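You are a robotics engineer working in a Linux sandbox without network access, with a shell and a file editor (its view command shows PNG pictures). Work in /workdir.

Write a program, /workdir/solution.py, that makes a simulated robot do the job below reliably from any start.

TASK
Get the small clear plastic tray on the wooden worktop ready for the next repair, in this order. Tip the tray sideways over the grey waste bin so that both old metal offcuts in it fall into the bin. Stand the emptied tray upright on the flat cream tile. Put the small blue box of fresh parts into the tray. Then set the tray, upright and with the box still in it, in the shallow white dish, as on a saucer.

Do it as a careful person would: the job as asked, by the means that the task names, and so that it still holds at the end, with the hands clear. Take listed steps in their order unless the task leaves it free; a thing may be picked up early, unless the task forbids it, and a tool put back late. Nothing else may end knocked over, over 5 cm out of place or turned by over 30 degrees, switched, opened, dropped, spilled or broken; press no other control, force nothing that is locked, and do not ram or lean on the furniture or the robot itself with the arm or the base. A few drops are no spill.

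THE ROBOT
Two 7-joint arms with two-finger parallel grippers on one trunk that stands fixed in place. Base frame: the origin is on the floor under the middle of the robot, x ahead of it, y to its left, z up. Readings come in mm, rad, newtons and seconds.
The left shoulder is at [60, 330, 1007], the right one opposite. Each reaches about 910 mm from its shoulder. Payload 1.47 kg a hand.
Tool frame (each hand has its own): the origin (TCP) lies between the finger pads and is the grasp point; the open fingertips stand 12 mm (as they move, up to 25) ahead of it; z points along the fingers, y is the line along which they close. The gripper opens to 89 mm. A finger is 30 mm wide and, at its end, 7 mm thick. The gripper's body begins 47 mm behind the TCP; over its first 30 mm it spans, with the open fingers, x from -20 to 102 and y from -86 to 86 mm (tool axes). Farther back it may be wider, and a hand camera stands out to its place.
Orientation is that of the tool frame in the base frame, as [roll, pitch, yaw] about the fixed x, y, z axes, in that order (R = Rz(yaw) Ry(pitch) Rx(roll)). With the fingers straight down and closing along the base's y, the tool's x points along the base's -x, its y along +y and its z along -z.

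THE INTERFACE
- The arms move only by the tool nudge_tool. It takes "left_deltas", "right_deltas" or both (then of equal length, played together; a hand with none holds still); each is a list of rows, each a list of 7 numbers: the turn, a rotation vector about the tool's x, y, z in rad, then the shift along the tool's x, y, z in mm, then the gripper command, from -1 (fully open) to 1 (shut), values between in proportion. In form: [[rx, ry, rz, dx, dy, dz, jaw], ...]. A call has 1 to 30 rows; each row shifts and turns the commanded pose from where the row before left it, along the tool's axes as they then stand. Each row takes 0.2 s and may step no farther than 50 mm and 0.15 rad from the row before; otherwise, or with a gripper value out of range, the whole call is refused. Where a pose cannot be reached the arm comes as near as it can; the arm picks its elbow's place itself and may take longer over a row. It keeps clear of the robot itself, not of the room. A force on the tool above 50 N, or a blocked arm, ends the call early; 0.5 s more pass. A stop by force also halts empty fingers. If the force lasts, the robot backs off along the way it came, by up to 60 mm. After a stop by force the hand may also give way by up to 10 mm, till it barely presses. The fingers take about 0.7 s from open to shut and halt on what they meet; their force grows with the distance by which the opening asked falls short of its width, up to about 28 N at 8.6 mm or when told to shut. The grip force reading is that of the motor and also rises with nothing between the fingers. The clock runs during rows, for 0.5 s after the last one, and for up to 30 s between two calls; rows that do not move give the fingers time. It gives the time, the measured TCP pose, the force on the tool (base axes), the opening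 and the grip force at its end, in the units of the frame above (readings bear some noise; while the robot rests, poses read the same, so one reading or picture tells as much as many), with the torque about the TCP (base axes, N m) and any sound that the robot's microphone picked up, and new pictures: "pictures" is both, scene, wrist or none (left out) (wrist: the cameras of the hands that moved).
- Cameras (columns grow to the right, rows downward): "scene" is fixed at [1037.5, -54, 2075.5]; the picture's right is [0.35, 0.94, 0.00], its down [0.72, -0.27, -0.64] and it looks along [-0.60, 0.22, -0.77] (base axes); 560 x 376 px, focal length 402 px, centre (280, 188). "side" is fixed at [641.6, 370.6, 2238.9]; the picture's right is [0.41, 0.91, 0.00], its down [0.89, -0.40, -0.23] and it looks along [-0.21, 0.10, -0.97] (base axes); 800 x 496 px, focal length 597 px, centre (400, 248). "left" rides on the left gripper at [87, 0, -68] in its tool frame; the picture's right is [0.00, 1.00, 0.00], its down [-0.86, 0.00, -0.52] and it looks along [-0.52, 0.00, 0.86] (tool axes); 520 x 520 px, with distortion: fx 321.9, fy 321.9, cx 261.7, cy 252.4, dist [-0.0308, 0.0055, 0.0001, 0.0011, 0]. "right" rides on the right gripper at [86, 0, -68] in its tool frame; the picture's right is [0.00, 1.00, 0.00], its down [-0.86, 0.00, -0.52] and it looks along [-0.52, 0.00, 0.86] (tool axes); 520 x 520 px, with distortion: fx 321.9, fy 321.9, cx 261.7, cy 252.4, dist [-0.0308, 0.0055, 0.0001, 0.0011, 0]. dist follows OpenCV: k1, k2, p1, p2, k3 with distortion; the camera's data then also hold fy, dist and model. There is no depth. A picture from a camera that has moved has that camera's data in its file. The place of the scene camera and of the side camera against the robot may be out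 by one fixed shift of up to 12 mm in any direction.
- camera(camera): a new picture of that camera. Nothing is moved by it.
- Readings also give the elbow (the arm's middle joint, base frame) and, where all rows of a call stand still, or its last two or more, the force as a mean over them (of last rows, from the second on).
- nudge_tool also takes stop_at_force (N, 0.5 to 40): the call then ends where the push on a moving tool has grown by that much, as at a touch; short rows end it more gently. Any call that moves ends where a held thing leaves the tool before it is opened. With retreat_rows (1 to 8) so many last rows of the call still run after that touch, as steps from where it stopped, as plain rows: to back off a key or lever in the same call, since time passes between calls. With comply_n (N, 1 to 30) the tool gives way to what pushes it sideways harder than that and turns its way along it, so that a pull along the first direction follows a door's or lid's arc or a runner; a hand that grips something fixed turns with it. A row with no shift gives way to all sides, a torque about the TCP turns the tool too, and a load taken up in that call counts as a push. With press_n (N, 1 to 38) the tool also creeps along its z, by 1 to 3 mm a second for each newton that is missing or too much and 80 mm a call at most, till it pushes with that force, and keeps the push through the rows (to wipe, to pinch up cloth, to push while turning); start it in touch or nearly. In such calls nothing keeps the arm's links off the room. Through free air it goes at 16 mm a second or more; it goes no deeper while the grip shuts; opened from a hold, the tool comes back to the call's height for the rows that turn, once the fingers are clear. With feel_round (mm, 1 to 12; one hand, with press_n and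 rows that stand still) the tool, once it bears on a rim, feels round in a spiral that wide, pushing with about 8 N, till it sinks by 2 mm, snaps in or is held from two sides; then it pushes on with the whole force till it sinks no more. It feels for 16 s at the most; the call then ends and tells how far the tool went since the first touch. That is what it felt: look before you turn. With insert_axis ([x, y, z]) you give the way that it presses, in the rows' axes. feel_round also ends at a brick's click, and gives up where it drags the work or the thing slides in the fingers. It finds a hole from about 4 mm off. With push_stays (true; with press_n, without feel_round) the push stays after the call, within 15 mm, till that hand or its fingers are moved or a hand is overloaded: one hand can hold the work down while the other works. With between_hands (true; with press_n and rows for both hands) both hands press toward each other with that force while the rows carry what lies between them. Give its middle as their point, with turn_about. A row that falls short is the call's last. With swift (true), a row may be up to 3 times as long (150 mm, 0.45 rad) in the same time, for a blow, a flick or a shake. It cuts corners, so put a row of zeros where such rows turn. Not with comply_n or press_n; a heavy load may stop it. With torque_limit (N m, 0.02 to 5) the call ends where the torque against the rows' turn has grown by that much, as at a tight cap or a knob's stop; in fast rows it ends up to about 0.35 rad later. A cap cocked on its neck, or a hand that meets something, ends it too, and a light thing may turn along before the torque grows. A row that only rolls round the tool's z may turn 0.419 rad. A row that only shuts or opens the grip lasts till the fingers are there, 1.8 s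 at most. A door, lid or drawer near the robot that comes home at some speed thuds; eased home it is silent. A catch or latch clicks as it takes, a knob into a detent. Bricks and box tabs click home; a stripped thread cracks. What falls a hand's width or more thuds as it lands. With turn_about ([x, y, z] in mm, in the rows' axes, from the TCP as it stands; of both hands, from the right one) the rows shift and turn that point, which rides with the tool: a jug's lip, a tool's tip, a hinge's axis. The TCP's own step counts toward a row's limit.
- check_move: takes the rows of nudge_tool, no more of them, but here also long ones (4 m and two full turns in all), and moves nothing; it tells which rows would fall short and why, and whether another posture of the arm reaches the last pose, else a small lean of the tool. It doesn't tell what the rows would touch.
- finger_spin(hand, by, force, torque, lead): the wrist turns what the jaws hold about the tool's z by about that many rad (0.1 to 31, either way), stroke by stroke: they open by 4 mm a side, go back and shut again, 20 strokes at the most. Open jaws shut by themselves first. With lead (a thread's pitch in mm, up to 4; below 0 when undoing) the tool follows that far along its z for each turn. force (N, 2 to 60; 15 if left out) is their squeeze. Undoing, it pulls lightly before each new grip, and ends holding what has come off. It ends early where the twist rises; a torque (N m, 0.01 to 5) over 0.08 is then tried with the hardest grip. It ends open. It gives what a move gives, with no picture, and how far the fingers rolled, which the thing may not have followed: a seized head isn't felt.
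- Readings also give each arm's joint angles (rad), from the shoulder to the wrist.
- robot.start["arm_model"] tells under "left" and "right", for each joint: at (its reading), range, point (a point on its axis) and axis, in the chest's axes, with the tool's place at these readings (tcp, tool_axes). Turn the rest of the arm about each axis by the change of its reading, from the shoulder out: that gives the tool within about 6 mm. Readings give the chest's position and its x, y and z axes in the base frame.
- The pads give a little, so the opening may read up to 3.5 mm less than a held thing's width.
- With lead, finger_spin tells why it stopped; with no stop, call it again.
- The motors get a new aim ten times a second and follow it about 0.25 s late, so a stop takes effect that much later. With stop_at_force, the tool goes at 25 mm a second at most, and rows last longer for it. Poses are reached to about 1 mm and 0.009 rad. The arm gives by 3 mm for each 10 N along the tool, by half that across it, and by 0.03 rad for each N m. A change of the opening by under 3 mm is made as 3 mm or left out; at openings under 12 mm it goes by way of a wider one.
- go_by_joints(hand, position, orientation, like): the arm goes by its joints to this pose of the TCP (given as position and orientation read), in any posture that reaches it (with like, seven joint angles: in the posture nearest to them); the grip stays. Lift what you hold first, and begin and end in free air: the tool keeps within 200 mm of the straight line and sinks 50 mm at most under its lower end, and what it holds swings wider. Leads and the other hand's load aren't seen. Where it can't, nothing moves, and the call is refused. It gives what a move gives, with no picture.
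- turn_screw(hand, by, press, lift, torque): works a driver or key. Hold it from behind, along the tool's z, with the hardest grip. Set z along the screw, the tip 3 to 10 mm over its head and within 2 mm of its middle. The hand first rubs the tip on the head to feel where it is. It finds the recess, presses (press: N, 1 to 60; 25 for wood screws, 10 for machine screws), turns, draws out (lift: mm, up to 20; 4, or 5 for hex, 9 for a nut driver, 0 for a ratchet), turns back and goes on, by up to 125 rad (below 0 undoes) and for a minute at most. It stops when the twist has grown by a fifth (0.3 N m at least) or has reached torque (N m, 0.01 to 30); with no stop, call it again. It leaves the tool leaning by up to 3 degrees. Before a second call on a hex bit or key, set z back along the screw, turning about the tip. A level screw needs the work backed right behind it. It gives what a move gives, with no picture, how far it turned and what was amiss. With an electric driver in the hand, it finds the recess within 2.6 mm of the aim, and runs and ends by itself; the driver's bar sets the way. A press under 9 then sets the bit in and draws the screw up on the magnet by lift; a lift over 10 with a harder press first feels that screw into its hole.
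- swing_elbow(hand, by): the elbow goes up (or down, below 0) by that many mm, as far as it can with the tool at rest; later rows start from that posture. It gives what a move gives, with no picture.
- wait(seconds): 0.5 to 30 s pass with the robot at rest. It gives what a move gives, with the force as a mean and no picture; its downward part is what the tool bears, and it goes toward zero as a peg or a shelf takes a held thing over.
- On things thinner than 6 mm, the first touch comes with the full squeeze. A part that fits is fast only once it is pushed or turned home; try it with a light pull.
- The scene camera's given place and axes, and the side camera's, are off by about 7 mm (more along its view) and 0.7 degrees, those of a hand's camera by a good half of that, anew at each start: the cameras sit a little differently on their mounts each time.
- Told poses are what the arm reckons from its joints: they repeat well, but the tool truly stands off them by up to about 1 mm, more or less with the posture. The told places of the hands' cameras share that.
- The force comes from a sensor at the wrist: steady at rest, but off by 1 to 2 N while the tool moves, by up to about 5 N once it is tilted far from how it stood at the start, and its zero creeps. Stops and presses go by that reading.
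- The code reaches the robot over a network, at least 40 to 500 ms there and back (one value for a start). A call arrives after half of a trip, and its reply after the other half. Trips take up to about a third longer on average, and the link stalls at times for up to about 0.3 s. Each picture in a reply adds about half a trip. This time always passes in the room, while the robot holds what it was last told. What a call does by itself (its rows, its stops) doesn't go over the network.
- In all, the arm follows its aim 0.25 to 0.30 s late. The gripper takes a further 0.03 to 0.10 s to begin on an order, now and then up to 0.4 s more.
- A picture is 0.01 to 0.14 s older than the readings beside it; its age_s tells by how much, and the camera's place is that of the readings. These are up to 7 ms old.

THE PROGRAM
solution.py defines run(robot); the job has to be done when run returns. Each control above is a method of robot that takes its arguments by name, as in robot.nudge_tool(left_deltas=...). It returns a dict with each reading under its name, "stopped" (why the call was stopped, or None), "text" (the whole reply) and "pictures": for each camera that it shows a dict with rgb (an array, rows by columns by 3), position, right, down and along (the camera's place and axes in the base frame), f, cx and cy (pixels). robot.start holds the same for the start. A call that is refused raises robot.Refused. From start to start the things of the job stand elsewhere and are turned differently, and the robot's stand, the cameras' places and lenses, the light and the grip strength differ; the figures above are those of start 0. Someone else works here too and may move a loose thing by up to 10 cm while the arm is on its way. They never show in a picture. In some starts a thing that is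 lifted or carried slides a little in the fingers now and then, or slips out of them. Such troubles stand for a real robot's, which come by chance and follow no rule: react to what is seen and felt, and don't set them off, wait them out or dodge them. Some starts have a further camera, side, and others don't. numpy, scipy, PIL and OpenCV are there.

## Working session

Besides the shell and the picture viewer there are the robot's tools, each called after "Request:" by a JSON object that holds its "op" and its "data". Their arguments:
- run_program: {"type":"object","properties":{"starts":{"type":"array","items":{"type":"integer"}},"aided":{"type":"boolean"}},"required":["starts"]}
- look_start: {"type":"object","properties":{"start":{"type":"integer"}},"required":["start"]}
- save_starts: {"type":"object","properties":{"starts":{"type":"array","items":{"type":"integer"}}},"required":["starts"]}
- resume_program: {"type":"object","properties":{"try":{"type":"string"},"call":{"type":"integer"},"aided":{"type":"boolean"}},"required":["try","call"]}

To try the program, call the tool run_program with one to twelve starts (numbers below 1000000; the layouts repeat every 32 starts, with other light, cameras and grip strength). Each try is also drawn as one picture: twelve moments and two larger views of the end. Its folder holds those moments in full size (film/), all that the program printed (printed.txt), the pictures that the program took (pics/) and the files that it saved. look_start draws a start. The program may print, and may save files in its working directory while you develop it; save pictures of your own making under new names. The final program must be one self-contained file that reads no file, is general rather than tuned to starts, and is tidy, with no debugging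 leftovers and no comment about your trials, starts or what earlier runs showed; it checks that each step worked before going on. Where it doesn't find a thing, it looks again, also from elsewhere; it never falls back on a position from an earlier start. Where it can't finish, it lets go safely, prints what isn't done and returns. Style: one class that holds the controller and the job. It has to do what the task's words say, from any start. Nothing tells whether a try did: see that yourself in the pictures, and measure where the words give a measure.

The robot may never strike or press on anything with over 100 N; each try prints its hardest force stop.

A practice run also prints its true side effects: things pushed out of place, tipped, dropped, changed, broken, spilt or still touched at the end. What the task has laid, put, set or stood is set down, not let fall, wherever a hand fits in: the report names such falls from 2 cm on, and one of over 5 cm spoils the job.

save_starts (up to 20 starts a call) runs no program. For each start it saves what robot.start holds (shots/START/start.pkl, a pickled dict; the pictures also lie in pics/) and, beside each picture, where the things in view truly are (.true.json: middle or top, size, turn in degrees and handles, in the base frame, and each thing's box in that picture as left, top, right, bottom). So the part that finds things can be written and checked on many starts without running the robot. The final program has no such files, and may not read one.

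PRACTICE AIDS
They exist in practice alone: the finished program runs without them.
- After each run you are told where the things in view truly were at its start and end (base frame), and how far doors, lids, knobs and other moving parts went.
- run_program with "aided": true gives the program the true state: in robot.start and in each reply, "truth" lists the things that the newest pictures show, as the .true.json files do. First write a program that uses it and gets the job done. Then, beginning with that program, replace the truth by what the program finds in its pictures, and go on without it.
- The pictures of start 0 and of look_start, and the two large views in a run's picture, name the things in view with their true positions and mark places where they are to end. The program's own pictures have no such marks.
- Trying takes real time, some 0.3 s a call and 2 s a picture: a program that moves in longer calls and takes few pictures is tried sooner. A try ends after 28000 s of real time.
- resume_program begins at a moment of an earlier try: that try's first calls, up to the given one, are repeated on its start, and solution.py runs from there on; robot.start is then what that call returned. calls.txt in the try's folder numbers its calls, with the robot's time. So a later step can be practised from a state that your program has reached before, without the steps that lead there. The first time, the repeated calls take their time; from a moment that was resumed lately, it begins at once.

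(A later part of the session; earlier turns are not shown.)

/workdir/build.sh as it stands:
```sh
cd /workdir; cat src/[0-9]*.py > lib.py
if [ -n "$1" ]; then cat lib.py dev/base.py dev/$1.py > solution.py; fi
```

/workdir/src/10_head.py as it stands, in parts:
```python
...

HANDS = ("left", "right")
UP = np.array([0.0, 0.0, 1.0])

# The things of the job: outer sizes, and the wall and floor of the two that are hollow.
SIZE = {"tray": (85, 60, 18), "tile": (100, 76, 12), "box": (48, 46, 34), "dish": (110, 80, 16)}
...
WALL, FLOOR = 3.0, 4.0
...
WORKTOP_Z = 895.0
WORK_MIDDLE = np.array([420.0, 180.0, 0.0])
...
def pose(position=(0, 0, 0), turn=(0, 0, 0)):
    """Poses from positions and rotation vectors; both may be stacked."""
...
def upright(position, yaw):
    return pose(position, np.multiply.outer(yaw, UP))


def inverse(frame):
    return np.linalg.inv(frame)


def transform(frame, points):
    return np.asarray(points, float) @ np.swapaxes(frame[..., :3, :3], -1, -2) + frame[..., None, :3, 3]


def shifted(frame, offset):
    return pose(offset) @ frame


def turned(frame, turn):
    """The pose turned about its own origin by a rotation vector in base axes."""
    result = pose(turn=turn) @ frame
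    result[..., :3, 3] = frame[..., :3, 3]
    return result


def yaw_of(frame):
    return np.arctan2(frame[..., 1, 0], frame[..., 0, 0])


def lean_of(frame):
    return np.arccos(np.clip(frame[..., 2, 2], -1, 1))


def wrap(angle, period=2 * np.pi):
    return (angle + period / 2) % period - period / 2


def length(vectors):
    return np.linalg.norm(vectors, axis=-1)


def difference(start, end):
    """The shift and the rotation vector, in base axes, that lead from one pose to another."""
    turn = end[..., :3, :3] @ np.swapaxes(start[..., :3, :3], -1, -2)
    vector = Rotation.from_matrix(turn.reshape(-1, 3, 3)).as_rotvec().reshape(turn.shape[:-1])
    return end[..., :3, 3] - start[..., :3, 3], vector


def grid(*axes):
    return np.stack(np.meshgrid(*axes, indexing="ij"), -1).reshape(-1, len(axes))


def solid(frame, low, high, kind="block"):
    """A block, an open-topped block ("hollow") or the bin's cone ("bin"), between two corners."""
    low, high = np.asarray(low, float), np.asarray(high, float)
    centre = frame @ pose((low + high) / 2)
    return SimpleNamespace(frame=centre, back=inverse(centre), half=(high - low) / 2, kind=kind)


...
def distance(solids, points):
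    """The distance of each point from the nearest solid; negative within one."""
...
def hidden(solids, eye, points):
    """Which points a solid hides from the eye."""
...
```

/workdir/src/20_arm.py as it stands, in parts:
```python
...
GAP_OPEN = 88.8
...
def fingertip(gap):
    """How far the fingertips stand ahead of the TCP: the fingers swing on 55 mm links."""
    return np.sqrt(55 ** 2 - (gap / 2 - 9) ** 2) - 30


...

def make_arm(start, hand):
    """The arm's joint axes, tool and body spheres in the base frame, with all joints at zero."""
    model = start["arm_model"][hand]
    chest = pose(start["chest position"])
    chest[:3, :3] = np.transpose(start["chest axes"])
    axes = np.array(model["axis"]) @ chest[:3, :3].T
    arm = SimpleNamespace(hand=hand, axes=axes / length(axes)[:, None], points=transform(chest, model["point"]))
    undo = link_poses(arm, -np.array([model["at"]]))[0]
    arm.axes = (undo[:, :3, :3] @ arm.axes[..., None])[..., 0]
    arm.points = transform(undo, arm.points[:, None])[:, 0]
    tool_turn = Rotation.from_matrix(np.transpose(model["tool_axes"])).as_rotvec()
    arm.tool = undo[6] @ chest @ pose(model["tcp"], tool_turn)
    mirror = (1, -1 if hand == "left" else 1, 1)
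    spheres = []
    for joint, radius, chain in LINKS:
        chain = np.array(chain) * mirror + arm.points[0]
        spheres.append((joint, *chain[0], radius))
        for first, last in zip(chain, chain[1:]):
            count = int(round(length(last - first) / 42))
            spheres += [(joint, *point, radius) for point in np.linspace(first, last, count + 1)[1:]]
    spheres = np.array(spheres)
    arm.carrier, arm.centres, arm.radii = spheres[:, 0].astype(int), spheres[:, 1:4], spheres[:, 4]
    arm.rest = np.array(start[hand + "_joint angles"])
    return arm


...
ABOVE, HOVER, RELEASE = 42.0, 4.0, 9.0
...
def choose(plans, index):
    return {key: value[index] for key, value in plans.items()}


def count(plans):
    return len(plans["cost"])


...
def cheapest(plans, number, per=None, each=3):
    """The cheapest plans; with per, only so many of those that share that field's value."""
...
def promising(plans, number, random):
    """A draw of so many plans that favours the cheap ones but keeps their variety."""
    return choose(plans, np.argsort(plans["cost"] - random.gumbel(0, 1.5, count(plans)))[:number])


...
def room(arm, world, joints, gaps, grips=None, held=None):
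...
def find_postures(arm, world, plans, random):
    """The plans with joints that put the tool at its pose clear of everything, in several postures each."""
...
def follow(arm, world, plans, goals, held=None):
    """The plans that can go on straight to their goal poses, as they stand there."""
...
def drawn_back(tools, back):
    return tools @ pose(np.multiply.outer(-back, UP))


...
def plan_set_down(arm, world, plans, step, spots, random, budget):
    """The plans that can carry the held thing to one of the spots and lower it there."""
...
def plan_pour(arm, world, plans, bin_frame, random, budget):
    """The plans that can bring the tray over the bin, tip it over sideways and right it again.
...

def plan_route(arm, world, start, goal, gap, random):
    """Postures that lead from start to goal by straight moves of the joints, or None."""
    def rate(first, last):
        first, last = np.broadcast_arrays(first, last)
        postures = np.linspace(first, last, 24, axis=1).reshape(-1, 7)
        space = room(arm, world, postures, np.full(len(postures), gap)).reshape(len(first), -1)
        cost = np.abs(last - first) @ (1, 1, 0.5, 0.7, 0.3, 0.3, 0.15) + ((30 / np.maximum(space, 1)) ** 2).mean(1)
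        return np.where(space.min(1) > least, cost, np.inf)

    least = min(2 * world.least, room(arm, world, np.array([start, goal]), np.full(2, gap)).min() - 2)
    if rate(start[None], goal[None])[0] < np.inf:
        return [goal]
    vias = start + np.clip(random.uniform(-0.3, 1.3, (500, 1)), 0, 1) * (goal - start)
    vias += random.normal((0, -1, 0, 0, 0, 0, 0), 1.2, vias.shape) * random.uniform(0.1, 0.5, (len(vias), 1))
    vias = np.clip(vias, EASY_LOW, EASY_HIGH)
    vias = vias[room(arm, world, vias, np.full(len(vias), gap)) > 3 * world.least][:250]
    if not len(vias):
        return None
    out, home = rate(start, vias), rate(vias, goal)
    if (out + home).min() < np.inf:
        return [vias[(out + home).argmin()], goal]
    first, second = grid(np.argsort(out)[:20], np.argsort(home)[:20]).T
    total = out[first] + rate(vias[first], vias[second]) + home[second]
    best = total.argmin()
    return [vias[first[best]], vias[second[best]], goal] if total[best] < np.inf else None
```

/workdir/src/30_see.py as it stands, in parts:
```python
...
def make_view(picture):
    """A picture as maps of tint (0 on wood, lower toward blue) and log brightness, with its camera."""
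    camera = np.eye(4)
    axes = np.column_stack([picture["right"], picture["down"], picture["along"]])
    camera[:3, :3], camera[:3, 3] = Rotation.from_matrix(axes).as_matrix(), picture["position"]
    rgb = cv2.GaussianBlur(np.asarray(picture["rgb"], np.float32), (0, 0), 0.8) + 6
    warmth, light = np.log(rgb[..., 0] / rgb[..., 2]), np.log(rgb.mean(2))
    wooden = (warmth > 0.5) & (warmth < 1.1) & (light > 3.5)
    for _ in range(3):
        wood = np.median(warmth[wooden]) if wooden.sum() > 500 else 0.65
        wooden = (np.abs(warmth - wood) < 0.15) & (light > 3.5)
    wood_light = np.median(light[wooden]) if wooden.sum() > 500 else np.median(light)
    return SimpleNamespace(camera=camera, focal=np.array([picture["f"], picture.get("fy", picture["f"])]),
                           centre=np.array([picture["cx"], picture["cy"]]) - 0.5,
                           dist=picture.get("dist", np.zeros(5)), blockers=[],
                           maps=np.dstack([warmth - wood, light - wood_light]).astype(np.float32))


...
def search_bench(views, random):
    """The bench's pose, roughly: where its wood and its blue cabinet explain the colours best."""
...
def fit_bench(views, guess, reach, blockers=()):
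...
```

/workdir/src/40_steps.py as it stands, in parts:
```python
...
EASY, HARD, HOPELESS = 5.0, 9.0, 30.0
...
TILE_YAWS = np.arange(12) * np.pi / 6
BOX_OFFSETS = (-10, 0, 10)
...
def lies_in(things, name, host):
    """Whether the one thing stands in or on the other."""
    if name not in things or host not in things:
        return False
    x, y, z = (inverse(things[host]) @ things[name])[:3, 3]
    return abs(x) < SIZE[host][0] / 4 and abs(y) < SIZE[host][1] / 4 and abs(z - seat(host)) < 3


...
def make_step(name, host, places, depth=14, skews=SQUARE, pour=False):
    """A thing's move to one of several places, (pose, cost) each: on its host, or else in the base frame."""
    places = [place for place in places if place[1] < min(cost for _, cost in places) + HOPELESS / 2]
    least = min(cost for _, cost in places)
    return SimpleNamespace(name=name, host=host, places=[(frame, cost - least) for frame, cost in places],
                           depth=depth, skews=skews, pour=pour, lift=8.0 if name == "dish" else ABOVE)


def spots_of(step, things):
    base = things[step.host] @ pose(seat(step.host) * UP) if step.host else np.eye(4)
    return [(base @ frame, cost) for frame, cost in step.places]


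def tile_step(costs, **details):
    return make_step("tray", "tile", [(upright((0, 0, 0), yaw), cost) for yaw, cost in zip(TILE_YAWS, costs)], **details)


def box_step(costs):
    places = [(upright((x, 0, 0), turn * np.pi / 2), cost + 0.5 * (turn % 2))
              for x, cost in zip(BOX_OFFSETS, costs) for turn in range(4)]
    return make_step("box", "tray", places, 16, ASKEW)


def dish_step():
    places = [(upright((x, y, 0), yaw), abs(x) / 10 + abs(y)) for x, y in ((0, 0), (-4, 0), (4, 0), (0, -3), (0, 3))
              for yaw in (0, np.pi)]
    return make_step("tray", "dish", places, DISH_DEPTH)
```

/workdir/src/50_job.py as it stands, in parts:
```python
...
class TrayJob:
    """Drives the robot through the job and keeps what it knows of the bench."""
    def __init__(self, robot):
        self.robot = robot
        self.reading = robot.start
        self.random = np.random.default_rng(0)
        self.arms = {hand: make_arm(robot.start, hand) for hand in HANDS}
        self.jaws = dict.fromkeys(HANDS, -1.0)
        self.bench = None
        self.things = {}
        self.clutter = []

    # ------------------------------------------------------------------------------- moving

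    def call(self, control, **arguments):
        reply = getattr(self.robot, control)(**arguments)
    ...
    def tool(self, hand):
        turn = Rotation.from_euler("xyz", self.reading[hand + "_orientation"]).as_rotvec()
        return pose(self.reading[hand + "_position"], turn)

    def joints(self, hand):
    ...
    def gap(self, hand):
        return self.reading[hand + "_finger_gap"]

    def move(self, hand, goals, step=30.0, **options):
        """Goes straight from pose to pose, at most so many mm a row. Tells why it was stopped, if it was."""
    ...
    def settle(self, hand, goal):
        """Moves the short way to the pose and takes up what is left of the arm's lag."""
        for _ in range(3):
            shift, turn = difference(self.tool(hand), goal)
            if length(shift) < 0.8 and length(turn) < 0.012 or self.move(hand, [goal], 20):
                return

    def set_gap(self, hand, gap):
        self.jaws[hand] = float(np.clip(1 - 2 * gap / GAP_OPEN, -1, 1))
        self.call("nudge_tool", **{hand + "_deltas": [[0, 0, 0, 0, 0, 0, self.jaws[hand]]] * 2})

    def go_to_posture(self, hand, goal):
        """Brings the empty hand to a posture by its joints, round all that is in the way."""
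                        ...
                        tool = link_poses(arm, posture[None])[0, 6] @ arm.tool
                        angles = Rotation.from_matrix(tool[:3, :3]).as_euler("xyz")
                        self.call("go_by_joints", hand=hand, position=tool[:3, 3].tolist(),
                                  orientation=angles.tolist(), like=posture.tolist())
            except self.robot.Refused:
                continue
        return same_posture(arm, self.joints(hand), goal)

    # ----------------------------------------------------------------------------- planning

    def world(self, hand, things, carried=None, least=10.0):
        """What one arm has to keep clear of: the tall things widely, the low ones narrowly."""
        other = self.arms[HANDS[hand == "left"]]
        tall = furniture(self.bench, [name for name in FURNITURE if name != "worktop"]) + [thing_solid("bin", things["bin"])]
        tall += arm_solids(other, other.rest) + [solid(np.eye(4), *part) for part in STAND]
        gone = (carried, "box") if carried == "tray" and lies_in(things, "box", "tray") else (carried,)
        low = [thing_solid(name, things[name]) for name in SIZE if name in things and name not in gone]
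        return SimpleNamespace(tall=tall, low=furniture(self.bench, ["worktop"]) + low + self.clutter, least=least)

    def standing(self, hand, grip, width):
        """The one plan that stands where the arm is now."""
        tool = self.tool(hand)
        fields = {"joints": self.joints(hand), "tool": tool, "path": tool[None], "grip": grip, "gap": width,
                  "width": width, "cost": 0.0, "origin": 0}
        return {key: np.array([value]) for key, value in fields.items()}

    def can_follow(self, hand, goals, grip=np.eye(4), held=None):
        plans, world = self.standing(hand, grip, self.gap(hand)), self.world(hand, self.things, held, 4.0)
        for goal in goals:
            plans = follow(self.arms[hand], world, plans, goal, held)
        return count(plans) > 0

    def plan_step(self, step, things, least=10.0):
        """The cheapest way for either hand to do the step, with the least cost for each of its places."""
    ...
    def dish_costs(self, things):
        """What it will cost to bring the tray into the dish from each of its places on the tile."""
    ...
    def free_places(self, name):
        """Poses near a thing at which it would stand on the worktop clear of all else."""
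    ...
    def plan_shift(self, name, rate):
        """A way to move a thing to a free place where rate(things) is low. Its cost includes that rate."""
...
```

```bash
cd /workdir; python - <<'E'
import re
p='src/20_arm.py'; s=open(p).read()
s=s.replace('''def make_arm(start, hand):
    """The arm's joint axes, tool and body spheres in the base frame, with all joints at zero."""''','''def hand_solids(tool, gap):
    """Blocks around what the hand's camera sees of the hand."""
    tip, blocks = fingertip(gap), [((-20, -55, -150), (31, 55, -45))]
    for low, high in (((-16.5, gap / 2 - 1, tip - 50), (16.5, gap / 2 + 14, tip + 1.5)),
                      ((-14, gap / 2 - 6, -85), (14, gap / 2 + 45, tip - 40))):
        blocks += [(low, high), ((low[0], -high[1], low[2]), (high[0], -low[1], high[2]))]
    return [solid(tool, *block) for block in blocks]


def tool_pose(reading, hand):
    return pose(reading[hand + "_position"], Rotation.from_euler("xyz", reading[hand + "_orientation"]).as_rotvec())


def camera_pose(picture):
    axes = np.column_stack([picture["right"], picture["down"], picture["along"]])
    return pose(picture["position"], Rotation.from_matrix(axes).as_rotvec())


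def make_arm(start, hand):
    """The arm's joint axes, tool and body spheres in the base frame, with all joints at zero."""''')
s=s.replace('''    arm.rest = np.array(start[hand + "_joint angles"])
''','''    arm.rest = np.array(start[hand + "_joint angles"])
    arm.camera = inverse(tool_pose(start, hand)) @ camera_pose(start["pictures"][hand])
''')
s=s.replace('''def plan_route(''','''def plan_look(arm, world, points, weights, random):
    """Plans whose camera looks down on the points, cheaper for the weight of those that it shows."""
    number = 250
    aims = pose(random.choice(points, number, p=weights / weights.sum()), random.normal(0, 0.3, (number, 3)) * (1, 1, 0))
    cameras = aims @ upright((0, 0, 0), random.uniform(-np.pi, np.pi, number)) @ pose(turn=(np.pi - 0.2, 0, 0))
    tools = drawn_back(cameras, random.uniform(280, 480, number)) @ inverse(arm.camera)
    plans = find_postures(arm, world, {"tool": tools, "gap": np.full(number, GAP_OPEN), "cost": np.zeros(number)}, random)
    plans = promising(plans, 100, random)
    local = transform(inverse(plans["tool"]), points)
    ahead = transform(inverse(arm.camera), local)
    plans["shown"] = (np.abs(ahead[..., :2]).max(-1) < 0.68 * ahead[..., 2]) & (length(ahead) < 600)
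    plans["shown"] &= ~hidden(hand_solids(np.eye(4), GAP_OPEN), arm.camera[:3, 3], local)
    for shown, camera in zip(plans["shown"], plans["tool"] @ arm.camera):
        shown &= ~hidden(world.tall, camera[:3, 3], points)
    plans["cost"] = plans["cost"] - 20 * plans["shown"] @ weights / weights.sum()
    return cheapest(plans, 1)


def plan_route(''')
open(p,'w').write(s)
p='src/30_see.py'; s=open(p).read()
s=s.replace('''    camera = np.eye(4)
    axes = np.column_stack([picture["right"], picture["down"], picture["along"]])
    camera[:3, :3], camera[:3, 3] = Rotation.from_matrix(axes).as_matrix(), picture["position"]
''','').replace("SimpleNamespace(camera=camera,","SimpleNamespace(camera=camera_pose(picture),")
open(p,'w').write(s)
p='src/50_job.py'; s=open(p).read()
s=s.replace('''        turn = Rotation.from_euler("xyz", self.reading[hand + "_orientation"]).as_rotvec()
        return pose(self.reading[hand + "_position"], turn)
''','''        return tool_pose(self.reading, hand)
''')
s=s.replace('''        self.clutter = []
''','''        self.clutter = []
        self.last_seen = {}
        self.held = None
        self.emptied = self.stood = self.dish_moved = False
''')
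s=s.replace('''    # ----------------------------------------------------------------------------- planning
''','''    def rest(self, hand):
        if not self.go_to_posture(hand, self.arms[hand].rest):
            raise RuntimeError(f"the {hand} arm finds no way back to its rest")

    def back_off(self, hand):
        """Lifts the empty hand out from among the things and draws it back as far as there is room."""
        if self.tool(hand)[2, 3] < WORKTOP_Z + 75:
            self.move(hand, [shifted(self.tool(hand), ABOVE * UP)], 10)
        for back in (110, 60, 20):
            goal = drawn_back(self.tool(hand), back)
            if goal[2, 3] < WORKTOP_Z + 220 and self.can_follow(hand, [goal]):
                self.move(hand, [goal])
                return

    # ----------------------------------------------------------------------------- planning
''')
s=s.replace('self.arms[HANDS[hand == "left"]]','self.arms[OTHER[hand]]')
s=s.replace('''    def can_follow(self, hand, goals, grip=np.eye(4), held=None):
        plans, world = self.standing(hand, grip, self.gap(hand)), self.world(hand, self.things, held, 4.0)
        for goal in goals:
            plans = follow(self.arms[hand], world, plans, goal, held)
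        return count(plans) > 0
''','''    def can_follow(self, hand, goals):
        grip, held = (self.held.grip, self.held.name) if self.held else (np.eye(4), None)
        plans, world = self.standing(hand, grip, self.gap(hand)), self.world(hand, self.things, held, 2.0)
        for goal in goals:
            plans = follow(self.arms[hand], world, plans, goal, held)
        return count(plans) > 0
''')
s+='''
    def plan_eased(self, step):
        """The way to do the step or, where that is hard, a way to move its thing to a handier place first."""
        way = self.plan_step(step, self.things)
        if way.cost > HARD:
            shift = self.plan_shift(step.name, lambda things: self.plan_step(step, things).cost)
            if shift.cost + 1 < way.cost:
                return shift
        return way if way.hand else self.plan_step(step, self.things, 4.0)

    def plan_next(self):
        """The next thing to move, and how."""
        things = self.things
        if not self.emptied or not self.stood or not (lies_in(things, "tray", "tile") or lies_in(things, "box", "tray")):
            costs = self.dish_costs(things)
            return self.plan_dish_shift(costs.min(), lambda things: self.dish_costs(things).min()) or self.plan_eased(
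                tile_step(costs + 2 * np.abs(np.sin(TILE_YAWS)), pour=not self.emptied))
        if not lies_in(things, "box", "tray"):
            boxed = [{**things, "box": things["tray"] @ pose((x, 0, FLOOR))} for x in BOX_OFFSETS]
            return self.plan_eased(box_step([self.plan_step(dish_step(), things).cost for things in boxed]))
        way = self.plan_eased(dish_step())
        return self.plan_dish_shift(way.cost - EASY, lambda things: self.plan_step(dish_step(), things).cost) or way

    def plan_dish_shift(self, cost, rate):
        """A way to draw the dish a little out of a corner where it is hard to reach, if that helps."""
        if cost > EASY and not self.dish_moved:
            shift = self.plan_shift("dish", rate)
            if shift.cost + 1 < cost:
                return shift
        return None

    def plan_carry(self, step):
        """A way from where the hand stands to do the rest of the step with what it holds, or None."""
        held, arm = self.held, self.arms[self.held.hand]
        for least, budget in ((10.0, 400), (10.0, 1500), (4.0, 1500)):
            world = self.world(held.hand, self.things, held.name, least)
            plans = self.standing(held.hand, held.grip, held.width)
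            if step.pour and not self.emptied:
                plans = cheapest(plan_pour(arm, world, plans, self.things["bin"], self.random, budget), 20)
            plans = plan_set_down(arm, world, plans, step, spots_of(step, self.things), self.random, budget)
            if count(plans):
                return choose(plans, 0)
        return None
'''
open(p,'w').write(s)
p='src/10_head.py'; s=open(p).read()
s=s.replace('HANDS = ("left", "right")\n','HANDS = ("left", "right")\nOTHER = {"left": "right", "right": "left"}\n')
s=s.replace('''def grid(''','''def near(first, second, shift, turn):
    offset, vector = difference(first, second)
    return length(offset) < shift and length(vector) < turn


def grid(''')
open(p,'w').write(s)
E
cat > src/55_look.py <<'E'

    # ------------------------------------------------------------------------------ looking

    def look_around(self):
        """Looks from one place after another until every thing is found."""
        points = transform(self.bench, grid(np.arange(10, 900, 25), np.arange(10, 560, 25), [10]))
        unseen = np.ones(len(points))
        for _ in range(10):
            missing = [name for name in SIZE if name not in self.things]
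            if not missing:
                return
            weights, options = np.zeros(len(points)), []
            for name in missing:
                centre, spread = self.last_seen.get(name, (transform(self.bench, [WORK_MIDDLE])[0], 250))
                weights += unseen / (1 + (length(points - centre) / spread) ** 6)
            for hand, arm in self.arms.items():
                world = self.world(hand, self.things, least=20.0)
                world.low.append(solid(self.bench, (0, 0, 0), (1500, 620, 70)))
                plans = plan_look(arm, world, points, weights * (distance(world.tall, points) > 5), self.random)
                options += [(cost, hand, choose(plans, 0)) for cost in plans["cost"]]
            if options:
                _, hand, plan = min(options, key=lambda option: option[0])
                self.rest(OTHER[hand])
                self.set_gap(hand, GAP_OPEN)
                if self.go_to_posture(hand, plan["joints"]):
                    self.look(hand)
                    unseen[plan["shown"]] *= 0.1
        if any(name not in self.things for name in SIZE):
            raise RuntimeError("not found: " + ", ".join(name for name in SIZE if name not in self.things))

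    def forget(self, name, place):
        self.things.pop(name, None)
        self.last_seen[name] = place, 120

    def stands(self, name, planned):
        """Whether the thing is still about where it was when a move was planned."""
        return name in self.things and near(self.things[name], planned, 15, 0.25)
E
cat > src/60_run.py <<'E'

    # ----------------------------------------------------------------------------- handling

    def pick_up(self, way):
        """Aims at the thing, looking twice more on the way, grips it and lifts it."""
        hand, name, reach = way.hand, way.step.name, way.reach
        planned = self.things[name]
        self.rest(OTHER[hand])
        self.set_gap(hand, reach["gap"])
        if not self.go_to_posture(hand, reach["joints"]):
            return
        for _ in range(2):
            self.look(hand)
            if not self.stands(name, planned):
                return
            grasp = self.things[name] @ reach["open"]
            above = shifted(grasp, ABOVE * UP)
            if not self.can_follow(hand, [above, grasp]) or self.move(hand, [above], 20):
                return
        self.settle(hand, above)
        if self.move(hand, [grasp], 5, stop_at_force=6):
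            return
        self.set_gap(hand, 0)
        if not -4 < self.gap(hand) - reach["width"] < (22 if name == "box" else 4):
            self.set_gap(hand, reach["gap"])
            return
        load = inverse(self.things["tray"]) @ self.things["box"] if name == "tray" and lies_in(self.things, "box", name) else None
        self.held = SimpleNamespace(hand=hand, name=name, grip=reach["grip"], load=load, gap=self.gap(hand),
                                    width=max(reach["width"], self.gap(hand)))
        self.carry([shifted(self.tool(hand), 1.5 * way.step.lift * UP)], 12)
        self.look(hand)

    def carry(self, goals, step=25.0, **options):
        """Moves the held thing. Tells whether it got there, still between the fingers."""
        if not self.held:
            return False
        stopped = self.move(self.held.hand, goals, step, **options)
        if self.gap(self.held.hand) < self.held.gap - 20:
            self.lose()
        return bool(self.held) and not stopped

    def lose(self):
        """Notes that the thing has left the fingers, and opens them."""
        held, self.held = self.held, None
        for name in (held.name, "box") if held.load is not None else (held.name,):
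            self.forget(name, self.tool(held.hand)[:3, 3] * (1, 1, 0) + WORKTOP_Z * UP)
        self.set_gap(held.hand, min(held.width + RELEASE, GAP_OPEN))

    def pour(self, plan):
        """Tips the tray over the bin, rights it, and looks whether it is empty."""
        hand, planned = self.held.hand, self.things["bin"]
        if not self.carry(plan["path"][1:3]):
            return
        self.look(hand)
        if not self.stands("bin", planned) or not self.carry([plan["half"], plan["full"]], 22):
            return
        self.call("wait", seconds=1.0)
        self.look(hand)
        if self.carry([plan["half"], plan["level"]]):
            self.look(hand)
            self.emptied = bool(self.held) and self.tray_is_empty()

    def set_down(self, step, plan):
        """Brings the held thing over its place, looking twice more, lowers it till it bears, and lets go."""
        held, planned = self.held, self.things.get(step.host)
        if not self.carry(plan["path"][1:3]):
            return
        for _ in range(2):
            self.look(held.hand)
            if not self.held or step.host and not self.stands(step.host, planned):
                return
            spot = spots_of(step, self.things)[plan["spot"]][0]
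            end = spot @ held.grip
            above = shifted(end, step.lift * UP)
            if not self.can_follow(held.hand, [above, shifted(end, HOVER * UP)]) or not self.carry([above], 20):
                return
        self.settle(held.hand, above)
        if step.lift < 20 or self.carry([shifted(end, 20 * UP)], 5, stop_at_force=5):
            self.carry([shifted(end, -5 * UP)], 1.5, stop_at_force=3)
        if self.tool(held.hand)[2, 3] > end[2, 3] + 7:
            self.carry([above], 10)
        elif self.held:
            self.set_gap(held.hand, min(held.width + RELEASE, GAP_OPEN))
            self.things[held.name], self.held = spot, None
            if held.load is not None:
                self.things["box"] = spot @ held.load
            self.dish_moved |= held.name == "dish"

    def finish_step(self, step):
        """Does the rest of the step with the held thing, planning anew after each hitch."""
        for _ in range(6):
            plan = self.held and (step.host is None or step.host in self.things) and self.plan_carry(step)
            if not plan:
                return
            if step.pour and not self.emptied:
                self.pour(plan)
            else:
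                self.set_down(step, plan)

    def put_aside(self):
        """Stands the held thing on a free place of the worktop."""
        if self.held:
            name = self.held.name
            self.finish_step(make_step(name, None, [(frame, 0) for frame in self.free_places(name)[:60]]))

    # ------------------------------------------------------------------------------ the whole

    def undone(self):
        boxed = lies_in(self.things, "box", "tray")
        done = {"tip the offcuts into the bin": self.emptied, "stand the tray on the tile": self.stood,
                "put the box into the tray": boxed,
                "set the tray in the dish": boxed and lies_in(self.things, "tray", "dish")}
        return [part for part in done if not done[part]]

    def work(self):
        self.survey()
        for _ in range(ROUNDS):
            self.look_around()
            if not self.undone():
                return
            way = self.plan_next()
            if not way.hand:
                continue
            self.pick_up(way)
            self.finish_step(way.step)
            self.put_aside()
            if self.held:
                raise RuntimeError(f"no place to set the {self.held.name} down")
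            self.back_off(way.hand)
            self.look(way.hand)
            self.stood |= self.emptied and lies_in(self.things, "tray", "tile")

    def run(self):
        try:
            self.work()
            for hand in HANDS:
                self.rest(hand)
        except (RuntimeError, self.robot.Refused) as trouble:
            print("Stopped:", trouble)
        print("Not done: " + "; ".join(self.undone()) if self.undone() else "The job is done.")


def run(robot):
    TrayJob(robot).run()
E
sed -i 's/^EASY, HARD, HOPELESS = .*/&\nROUNDS = 16/' src/40_steps.py
cat > dev/base.py <<'E'

# ======== dev layer
import pickle, time
NAMES={'screw tray':'tray','waste bin':'bin','ceramic soldering tile':'tile','motors box':'box','parts dish':'dish'}
def truth_poses(things):
    out={}
    for t in things:
        if t['name'] in NAMES and 'centre' in t:
            n=NAMES[t['name']]; h=270 if n=='bin' else SIZE[n][2]
            out[n]=upright((*t['centre'][:2],t['centre'][2]-h/2),0 if n=='bin' else np.radians(t['yaw']+(90 if n in('tray','box') else 0)))
    return out
def short(T): return f"{np.round(T[:3,3],1).tolist()} y{np.degrees(yaw_of(T)):.0f}"
def desc(w):
    if not w.hand: return 'none'
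    r=w.reach; sk=np.degrees(wrap(yaw_of(r['open']),np.pi/2)); return f"{w.step.name}->{w.step.host} {w.hand[0]} w{r['width']:2.0f} l{np.degrees(np.arcsin(r['grip'][2,0])):3.0f} s{sk:3.0f} c{w.cost:4.1f}"
class Dev(TrayJob):
    verbose=False
    def __init__(self,robot):
        super().__init__(robot); self.log=[('start',{},robot.start,None)]; self.note=None; self.phase='survey'; self.out=open('dev.txt','w')
    def say(self,*a): print(f'[{len(self.log)-1}]',*a,file=self.out,flush=True)
    def call(self,control,**k):
        try: r=super().call(control,**k)
        except self.robot.Refused as e:
            self.say('REFUSED',control,e); raise
        h=self.held
        self.log.append((control,k,r,dict(phase=self.phase,things=dict(self.things),bench=self.bench,emptied=self.emptied,held=dict(vars(h)) if h else None)))
        h=k.get('hand') or ('left' if 'left_deltas' in k else 'right')
        snd=[l for l in r['text'].split('\n') if 'sound' in l.lower() or 'heard' in l.lower()]
        if (self.verbose or r.get('stopped') or snd) and control!='camera':
            n=len(k.get(h+'_deltas',[]))
            self.say(f"  {control[:5]} {h[0]} n{n} t{r.get('time_s')} p{r.get(h+'_position')} gap {r.get(h+'_finger_gap')} gf {r.get(h+'_gripper_force')} F{r.get(h+'_ft_force')}", (r['stopped'] or '')[:110], *snd)
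        return r
    def save(self): pickle.dump(self.log,open('log.pkl','wb'))
    def plan_next(self):
        t=time.process_time(); w=super().plan_next(); self.say('PLAN',desc(w),f'{time.process_time()-t:.0f}s'); return w
    def lose(self): self.say('LOST',self.held.name); super().lose()
def _wrap(name):
    def f(self,*a,**k):
        old,self.phase=self.phase,name
        if name!='look_around': self.say(name)
        try: return getattr(TrayJob,name)(self,*a,**k)
        finally: self.phase=old if name=='put_aside' else 'after'
    return f
for _n in ('pick_up','pour','set_down','look_around'): setattr(Dev,_n,_wrap(_n))
def go(cls,robot):
    j=cls(robot)
    try: j.run()
    finally: j.say('END',j.undone(),j.reading['time_s']); j.save()
E
cat > dev/aid.py <<'E'
class Aid(Dev):
    def survey(self):
        st=self.robot.start; views=[make_view(st['pictures'][c]) for c in st['pictures'] if c!='right']
        b=search_bench(views,self.random); b,_=fit_bench(views,b,40)
        a=0 if abs(yaw_of(b))<0.3 else -np.pi/4
        c=transform(upright((0,0,0),-a)@b,[[581,117,0]])[0][:2]-[581,117]; base=np.array([230,230] if a==0 else [182,233])
        c=base+50*np.round((c-base)/50)
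        self.bench=upright((0,0,895),a)@pose((*c,0))
        self.things={'bin':truth_poses(st['truth'])['bin']}; self.all={}; self.prev={}
        self.clutter=[solid(upright(t['centre'],np.radians(t['yaw'])),-np.array(t['size'])/2,np.array(t['size'])/2) for t in st['truth'] if t['name'] in('kitchen scale','masking tape')]
    def look(self,hand):
        if self.phase in('look_around','after','pour'): self.call('camera',camera='scene')
        self.raw=raw=self.call('camera',camera=hand)['truth']; tr=truth_poses(raw); held=self.held
        tilt={NAMES[t['name']]:t['tilt'] for t in raw if t['name'] in NAMES and 'centre' in t}
        for n,f in tr.items():
            if held and (n==held.name or n=='box' and held.load is not None): continue
            if n in self.things and n!='bin':
                per=np.pi/2 if n=='box' else np.pi
                if n!='box': f=upright(f[:3,3],yaw_of(self.things[n])+wrap(yaw_of(f)-yaw_of(self.things[n]),per))
                if not near(f,self.things[n],4,0.06): self.say('MOVED',n,short(self.things[n]),'->',short(f))
            if tilt[n]>2: self.say('TILT',n,tilt[n],short(f))
            self.things[n]=f
        if held:
            n=held.name; guess=self.tool(hand)@inverse(held.grip); c=[t['centre'] for t in raw if NAMES.get(t['name'])==n and 'centre' in t]
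            if not c: self.say('held not seen'); self.lose(); return
            d=c[0]-(guess@pose((0,0,SIZE[n][2]/2)))[:3,3]; dy=wrap(yaw_of(tr[n])-yaw_of(guess),np.pi)
            self.say('  held',n,'d',(self.tool(hand)[:3,:3].T@d).round(1),f'dyaw {np.degrees(dy):.0f} tilt {tilt[n]} vs {np.degrees(lean_of(guess)):.0f} gap {self.gap(hand)}')
            if length(d)>30: self.lose(); return
            if lean_of(guess)<0.3: held.grip=inverse(turned(shifted(guess,d),dy*UP))@self.tool(hand)
    def tray_is_empty(self):
        c=(self.tool(self.held.hand)@inverse(self.held.grip))[:3,3]
        return not [t for t in self.raw if 'offcut' in t['name'] and length(t['centre']-c)<60]
def run(robot): go(Aid,robot)
E
sh build.sh aid; python -c "import solution"
```

```text
(no output)
```

Request:
{"op": "run_program", "data": {"starts": [3,0], "aided": true}}

```text
start 3: the program ran to its end; ended at 154 s after 98 calls; force stops 0; side effects: none; picture: runs/009_start3/film.png
truly, at the start (base frame, mm): screw tray middle [631.0, -161.0, 904.0], turned 176.0 degrees; waste bin middle [508.0, 85.0, 1030.0], turned -53.0 degrees; ceramic soldering tile middle [721.0, -248.0, 901.0], turned -123.0 degrees; motors box middle [735.0, -42.0, 912.0], turned 100.0 degrees; screw tray top [631.0, -161.0, 899.0], turned 176.0 degrees; parts dish middle [818.0, -134.0, 903.0], turned 68.0 degrees; cable box middle [831.0, 244.0, 1337.0], turned -42.0 degrees
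truly, at the end (base frame, mm): screw tray middle [820.0, -131.0, 908.0], turned 158.0 degrees; waste bin middle [508.0, 85.0, 1030.0], turned -52.0 degrees; ceramic soldering tile middle [721.0, -248.0, 901.0], turned -123.0 degrees; motors box middle [823.0, -120.0, 920.0], turned 158.0 degrees; screw tray top [820.0, -131.0, 903.0], turned 158.0 degrees; parts dish middle [818.0, -134.0, 903.0], turned 68.0 degrees; cable box middle [831.0, 244.0, 1337.0], turned -42.0 degrees
truly, parts that move: cameras drawer slides from 0 (shut) to 130 (open) mm: 0 at the start, 0 to 0 on the way, 0 at the end; motors drawer slides from 0 (shut) to 130 (open) mm: 0 at the start, 0 to 0 on the way, 0 at the end; shields drawer slides from 0 (shut) to 130 (open) mm: 0 at the start, 0 to 0 on the way, 0 at the end; kitchen scale tare button slides from 0 (shut) to 2 (open) mm: -0 at the start, -0 to -0 on the way, -0 at the end; boards drawer slides from 0 (shut) to 130 (open) mm: 0 at the start, 0 to 0 on the way, 0 at the end; picks drawer slides from 0 (shut) to 130 (open) mm: 0 at the start, 0 to 0 on the way, 0 at the end; grey cupboard drawer slides from 0 (shut) to 475 (open) mm: 0 at the start, 0 to 0 on the way, 0 at the end; tested drawer slides from 0 (shut) to 130 (open) mm: 0 at the start, 0 to 0 on the way, 0 at the end
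The job is done.

start 0: the program ran to its end; ended at 244 s after 140 calls; force stops 0; side effects: solder offcut was dropped, not set down; solder offcut was dropped, not set down; picture: runs/009_start0/film.png
truly, at the start (base frame, mm): screw tray middle [559.0, 433.0, 904.0], turned 21.0 degrees; waste bin middle [336.0, 547.0, 1030.0], turned 87.0 degrees; ceramic soldering tile middle [717.0, 443.0, 901.0], turned 22.0 degrees; motors box middle [515.0, 553.0, 912.0], turned 137.0 degrees; screw tray top [559.0, 433.0, 899.0], turned 21.0 degrees; parts dish middle [763.0, 570.0, 903.0], turned 90.0 degrees
truly, at the end (base frame, mm): screw tray middle [762.0, 573.0, 908.0], turned 0.0 degrees; waste bin middle [336.0, 547.0, 1030.0], turned 87.0 degrees; ceramic soldering tile middle [717.0, 443.0, 901.0], turned 22.0 degrees; motors box middle [762.0, 583.0, 920.0], turned 90.0 degrees; screw tray top [762.0, 573.0, 903.0], turned 0.0 degrees; parts dish middle [763.0, 569.0, 903.0], turned 90.0 degrees
truly, parts that move: cameras drawer slides from 0 (shut) to 130 (open) mm: 0 at the start, 0 to 0 on the way, 0 at the end; kitchen scale tare button slides from 0 (shut) to 2 (open) mm: -0 at the start, -0 to -0 on the way, -0 at the end; motors drawer slides from 0 (shut) to 130 (open) mm: 0 at the start, 0 to 0 on the way, 0 at the end; shields drawer slides from 0 (shut) to 130 (open) mm: 0 at the start, 0 to 0 on the way, 0 at the end; grey cupboard drawer slides from 0 (shut) to 475 (open) mm: 0 at the start, 0 to 0 on the way, 0 at the end; tested drawer slides from 0 (shut) to 130 (open) mm: 0 at the start, 0 to 0 on the way, 0 at the end; top grey drawer unit drawer slides from 0 (shut) to 475 (open) mm: 0 at the start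, 0 to 0 on the way, 0 at the end; second grey drawer unit drawer slides from 0 (shut) to 475 (open) mm: 0 at the start, 0 to 0 on the way, 0 at the end
The job is done.
```

```bash
cd /workdir; cat runs/009_start3/dev.txt runs/009_start0/dev.txt
```

```text
[7] PLAN tray->tile r w60 l 50 s  0 c 3.4 4s
[7] pick_up
[19]   held tray d [0.1 0.2 0.3] dyaw -0 tilt 0 vs 0 gap 60.1
[19] pour
[22]   held tray d [ 0.3 -0.7 -1. ] dyaw 0 tilt 0 vs 0 gap 60.1
[23]   nudge r n30 t43.4 p[464.9, 90.3, 1278.2] gap 60.1 gf 27.6 F[-0.3, -0.3, -0.2]  heard: thud, thud
[27]   held tray d [ 0.1 -0.1  0.1] dyaw -27 tilt 128 vs 128 gap 60.1
[30]   held tray d [-0.7  0.7  0.4] dyaw -0 tilt 0 vs 0 gap 60.1
[30] set_down
[32]   held tray d [ 0.3 -0.2  0.3] dyaw -0 tilt 1 vs 0 gap 60.1
[34]   held tray d [-3.3  0.2  2. ] dyaw -0 tilt 4 vs 0 gap 60.1
[40]   nudge r n18 t70.7 p[719.9, -249.6, 942.7] gap 60.1 gf 27.6 F[0.3, -0.4, 0.7] stopped in row 15 (right hand): the force on the tool changed by as much as was asked; the commanded pose now 
[45] PLAN box->tray r w46 l 20 s  0 c 0.0 1s
[45] pick_up
[57]   held box d [ 1.   0.1 -0.6] dyaw 0 tilt 0 vs 0 gap 45.2
[57] set_down
[59]   held box d [-0.8  0.2  0.8] dyaw -0 tilt 0 vs 0 gap 45.2
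[61]   held box d [ 0.7 -0.  -0.7] dyaw 0 tilt 0 vs 0 gap 45.2
[65]   nudge r n19 t107.8 p[727.6, -234.9, 955.2] gap 44.9 gf 28.3 F[0.2, 0.0, 0.9] stopped in row 18 (right hand): the force on the tool changed by as much as was asked; the commanded pose now 
[70] PLAN tray->dish r w 3 l 40 s  0 c 1.8 1s
[70] pick_up
[82]   held tray d [-0.3  0.5 -0.3] dyaw -0 tilt 0 vs 0 gap 2.6
[82] set_down
[84]   held tray d [ 0.4 -0.8 -0.2] dyaw 0 tilt 0 vs 0 gap 2.6
[86]   held tray d [-0.  -0.2 -0.3] dyaw 0 tilt 0 vs 0 gap 2.6
[89]   nudge r n19 t141.2 p[803.9, -168.8, 934.3] gap 2.6 gf 25.3 F[0.3, 0.3, 0.2] stopped in row 19 (right hand): the force on the tool changed by as much as was asked; the commanded pose now 
[98] END [] 153.8
[6] PLAN tray->tile l w60 l 50 s  0 c 6.7 2s
[6] pick_up
[17]   held tray d [-0.2  0.7  0.7] dyaw 0 tilt 0 vs 0 gap 60.0
[17] pour
[20]   held tray d [-0.1 -0.5 -0.4] dyaw -0 tilt 1 vs 0 gap 60.0
[22]   nudge l n11 t43.0 p[347.6, 507.3, 1356.7] gap 60.0 gf 27.6 F[-0.8, -0.4, -0.8]  heard: thud, thud, thud
[25]   held tray d [-0.5  0.1  0.5] dyaw 27 tilt 127 vs 128 gap 60.0
[29]   held tray d [0.1 0.2 0.5] dyaw 0 tilt 0 vs 0 gap 60.0
[29] set_down
[31]   held tray d [ 0.6 -0.3 -0.2] dyaw -0 tilt 1 vs 0 gap 60.0
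[33]   held tray d [ 0.3 -0.7 -0.1] dyaw 0 tilt 1 vs 0 gap 60.0
[36]   nudge l n18 t70.1 p[717.3, 440.1, 936.3] gap 60.0 gf 27.5 F[0.1, -1.0, 0.7] stopped in row 17 (left hand): the force on the tool changed by as much as was asked; the commanded pose now l
[41] PLAN box->tray l w48 l 50 s -0 c 0.5 1s
[41] pick_up
[51]   held box d [0.7 0.3 0. ] dyaw -0 tilt 0 vs 0 gap 46.8
[51] set_down
[53]   held box d [ 0.6 -0.5 -0.2] dyaw -0 tilt 1 vs 0 gap 46.8
[55]   held box d [-0.1 -0.1  0.5] dyaw 0 tilt 0 vs 0 gap 46.8
[58]   nudge l n18 t103.9 p[719.7, 446.9, 954.7] gap 46.8 gf 27.2 F[-0.1, -0.9, 1.0] stopped in row 18 (left hand): the force on the tool changed by as much as was asked; the commanded pose now l
[63] PLAN tray->None l w60 l 40 s  0 c 7.5 13s
[63] pick_up
[74]   held tray d [ 0.3 -0.1 -0. ] dyaw -0 tilt 0 vs 0 gap 60.0
[74] set_down
[76]   held tray d [-0.9  0.2  0.8] dyaw 0 tilt 1 vs 0 gap 60.0
[78]   held tray d [ 0.2  0.4 -0.4] dyaw -0 tilt 0 vs 0 gap 60.0
[81]   nudge l n18 t148.8 p[613.8, 396.9, 925.5] gap 60.0 gf 28.0 F[-0.5, -0.7, 0.2] stopped in row 15 (left hand): the force on the tool changed by as much as was asked; the commanded pose now l
[86] PLAN tray->None l w60 l 20 s  0 c 8.5 8s
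[86] pick_up
[96]   held tray d [-0.1  0.3  0.3] dyaw -0 tilt 0 vs 1 gap 60.0
[96] set_down
[98]   held tray d [-0.7 -0.1 -0.1] dyaw 1 tilt 1 vs 0 gap 60.0
[100]   held tray d [ 0.5  0.7 -0.1] dyaw -0 tilt 0 vs 0 gap 60.0
[103]   nudge l n18 t186.3 p[546.2, 512.8, 924.2] gap 60.0 gf 28.0 F[-0.2, -1.1, 0.3] stopped in row 16 (left hand): the force on the tool changed by as much as was asked; the commanded pose now l
[108] PLAN tray->dish l w 3 l 40 s -0 c 7.2 0s
[108] pick_up
[122]   held tray d [-1.4 -0.2  0.5] dyaw 0 tilt 0 vs 0 gap 2.9
[122] set_down
[124]   held tray d [-1.  -1.6 -1.4] dyaw -0 tilt 0 vs 0 gap 2.9
[126]   held tray d [1.6 0.9 0.4] dyaw -0 tilt 0 vs 0 gap 2.9
[129]   nudge l n18 t226.2 p[762.4, 532.3, 935.2] gap 2.9 gf 25.3 F[-0.2, -0.6, 0.7] stopped in row 18 (left hand): the force on the tool changed by as much as was asked; the commanded pose now l
[140] END [] 244.2
```

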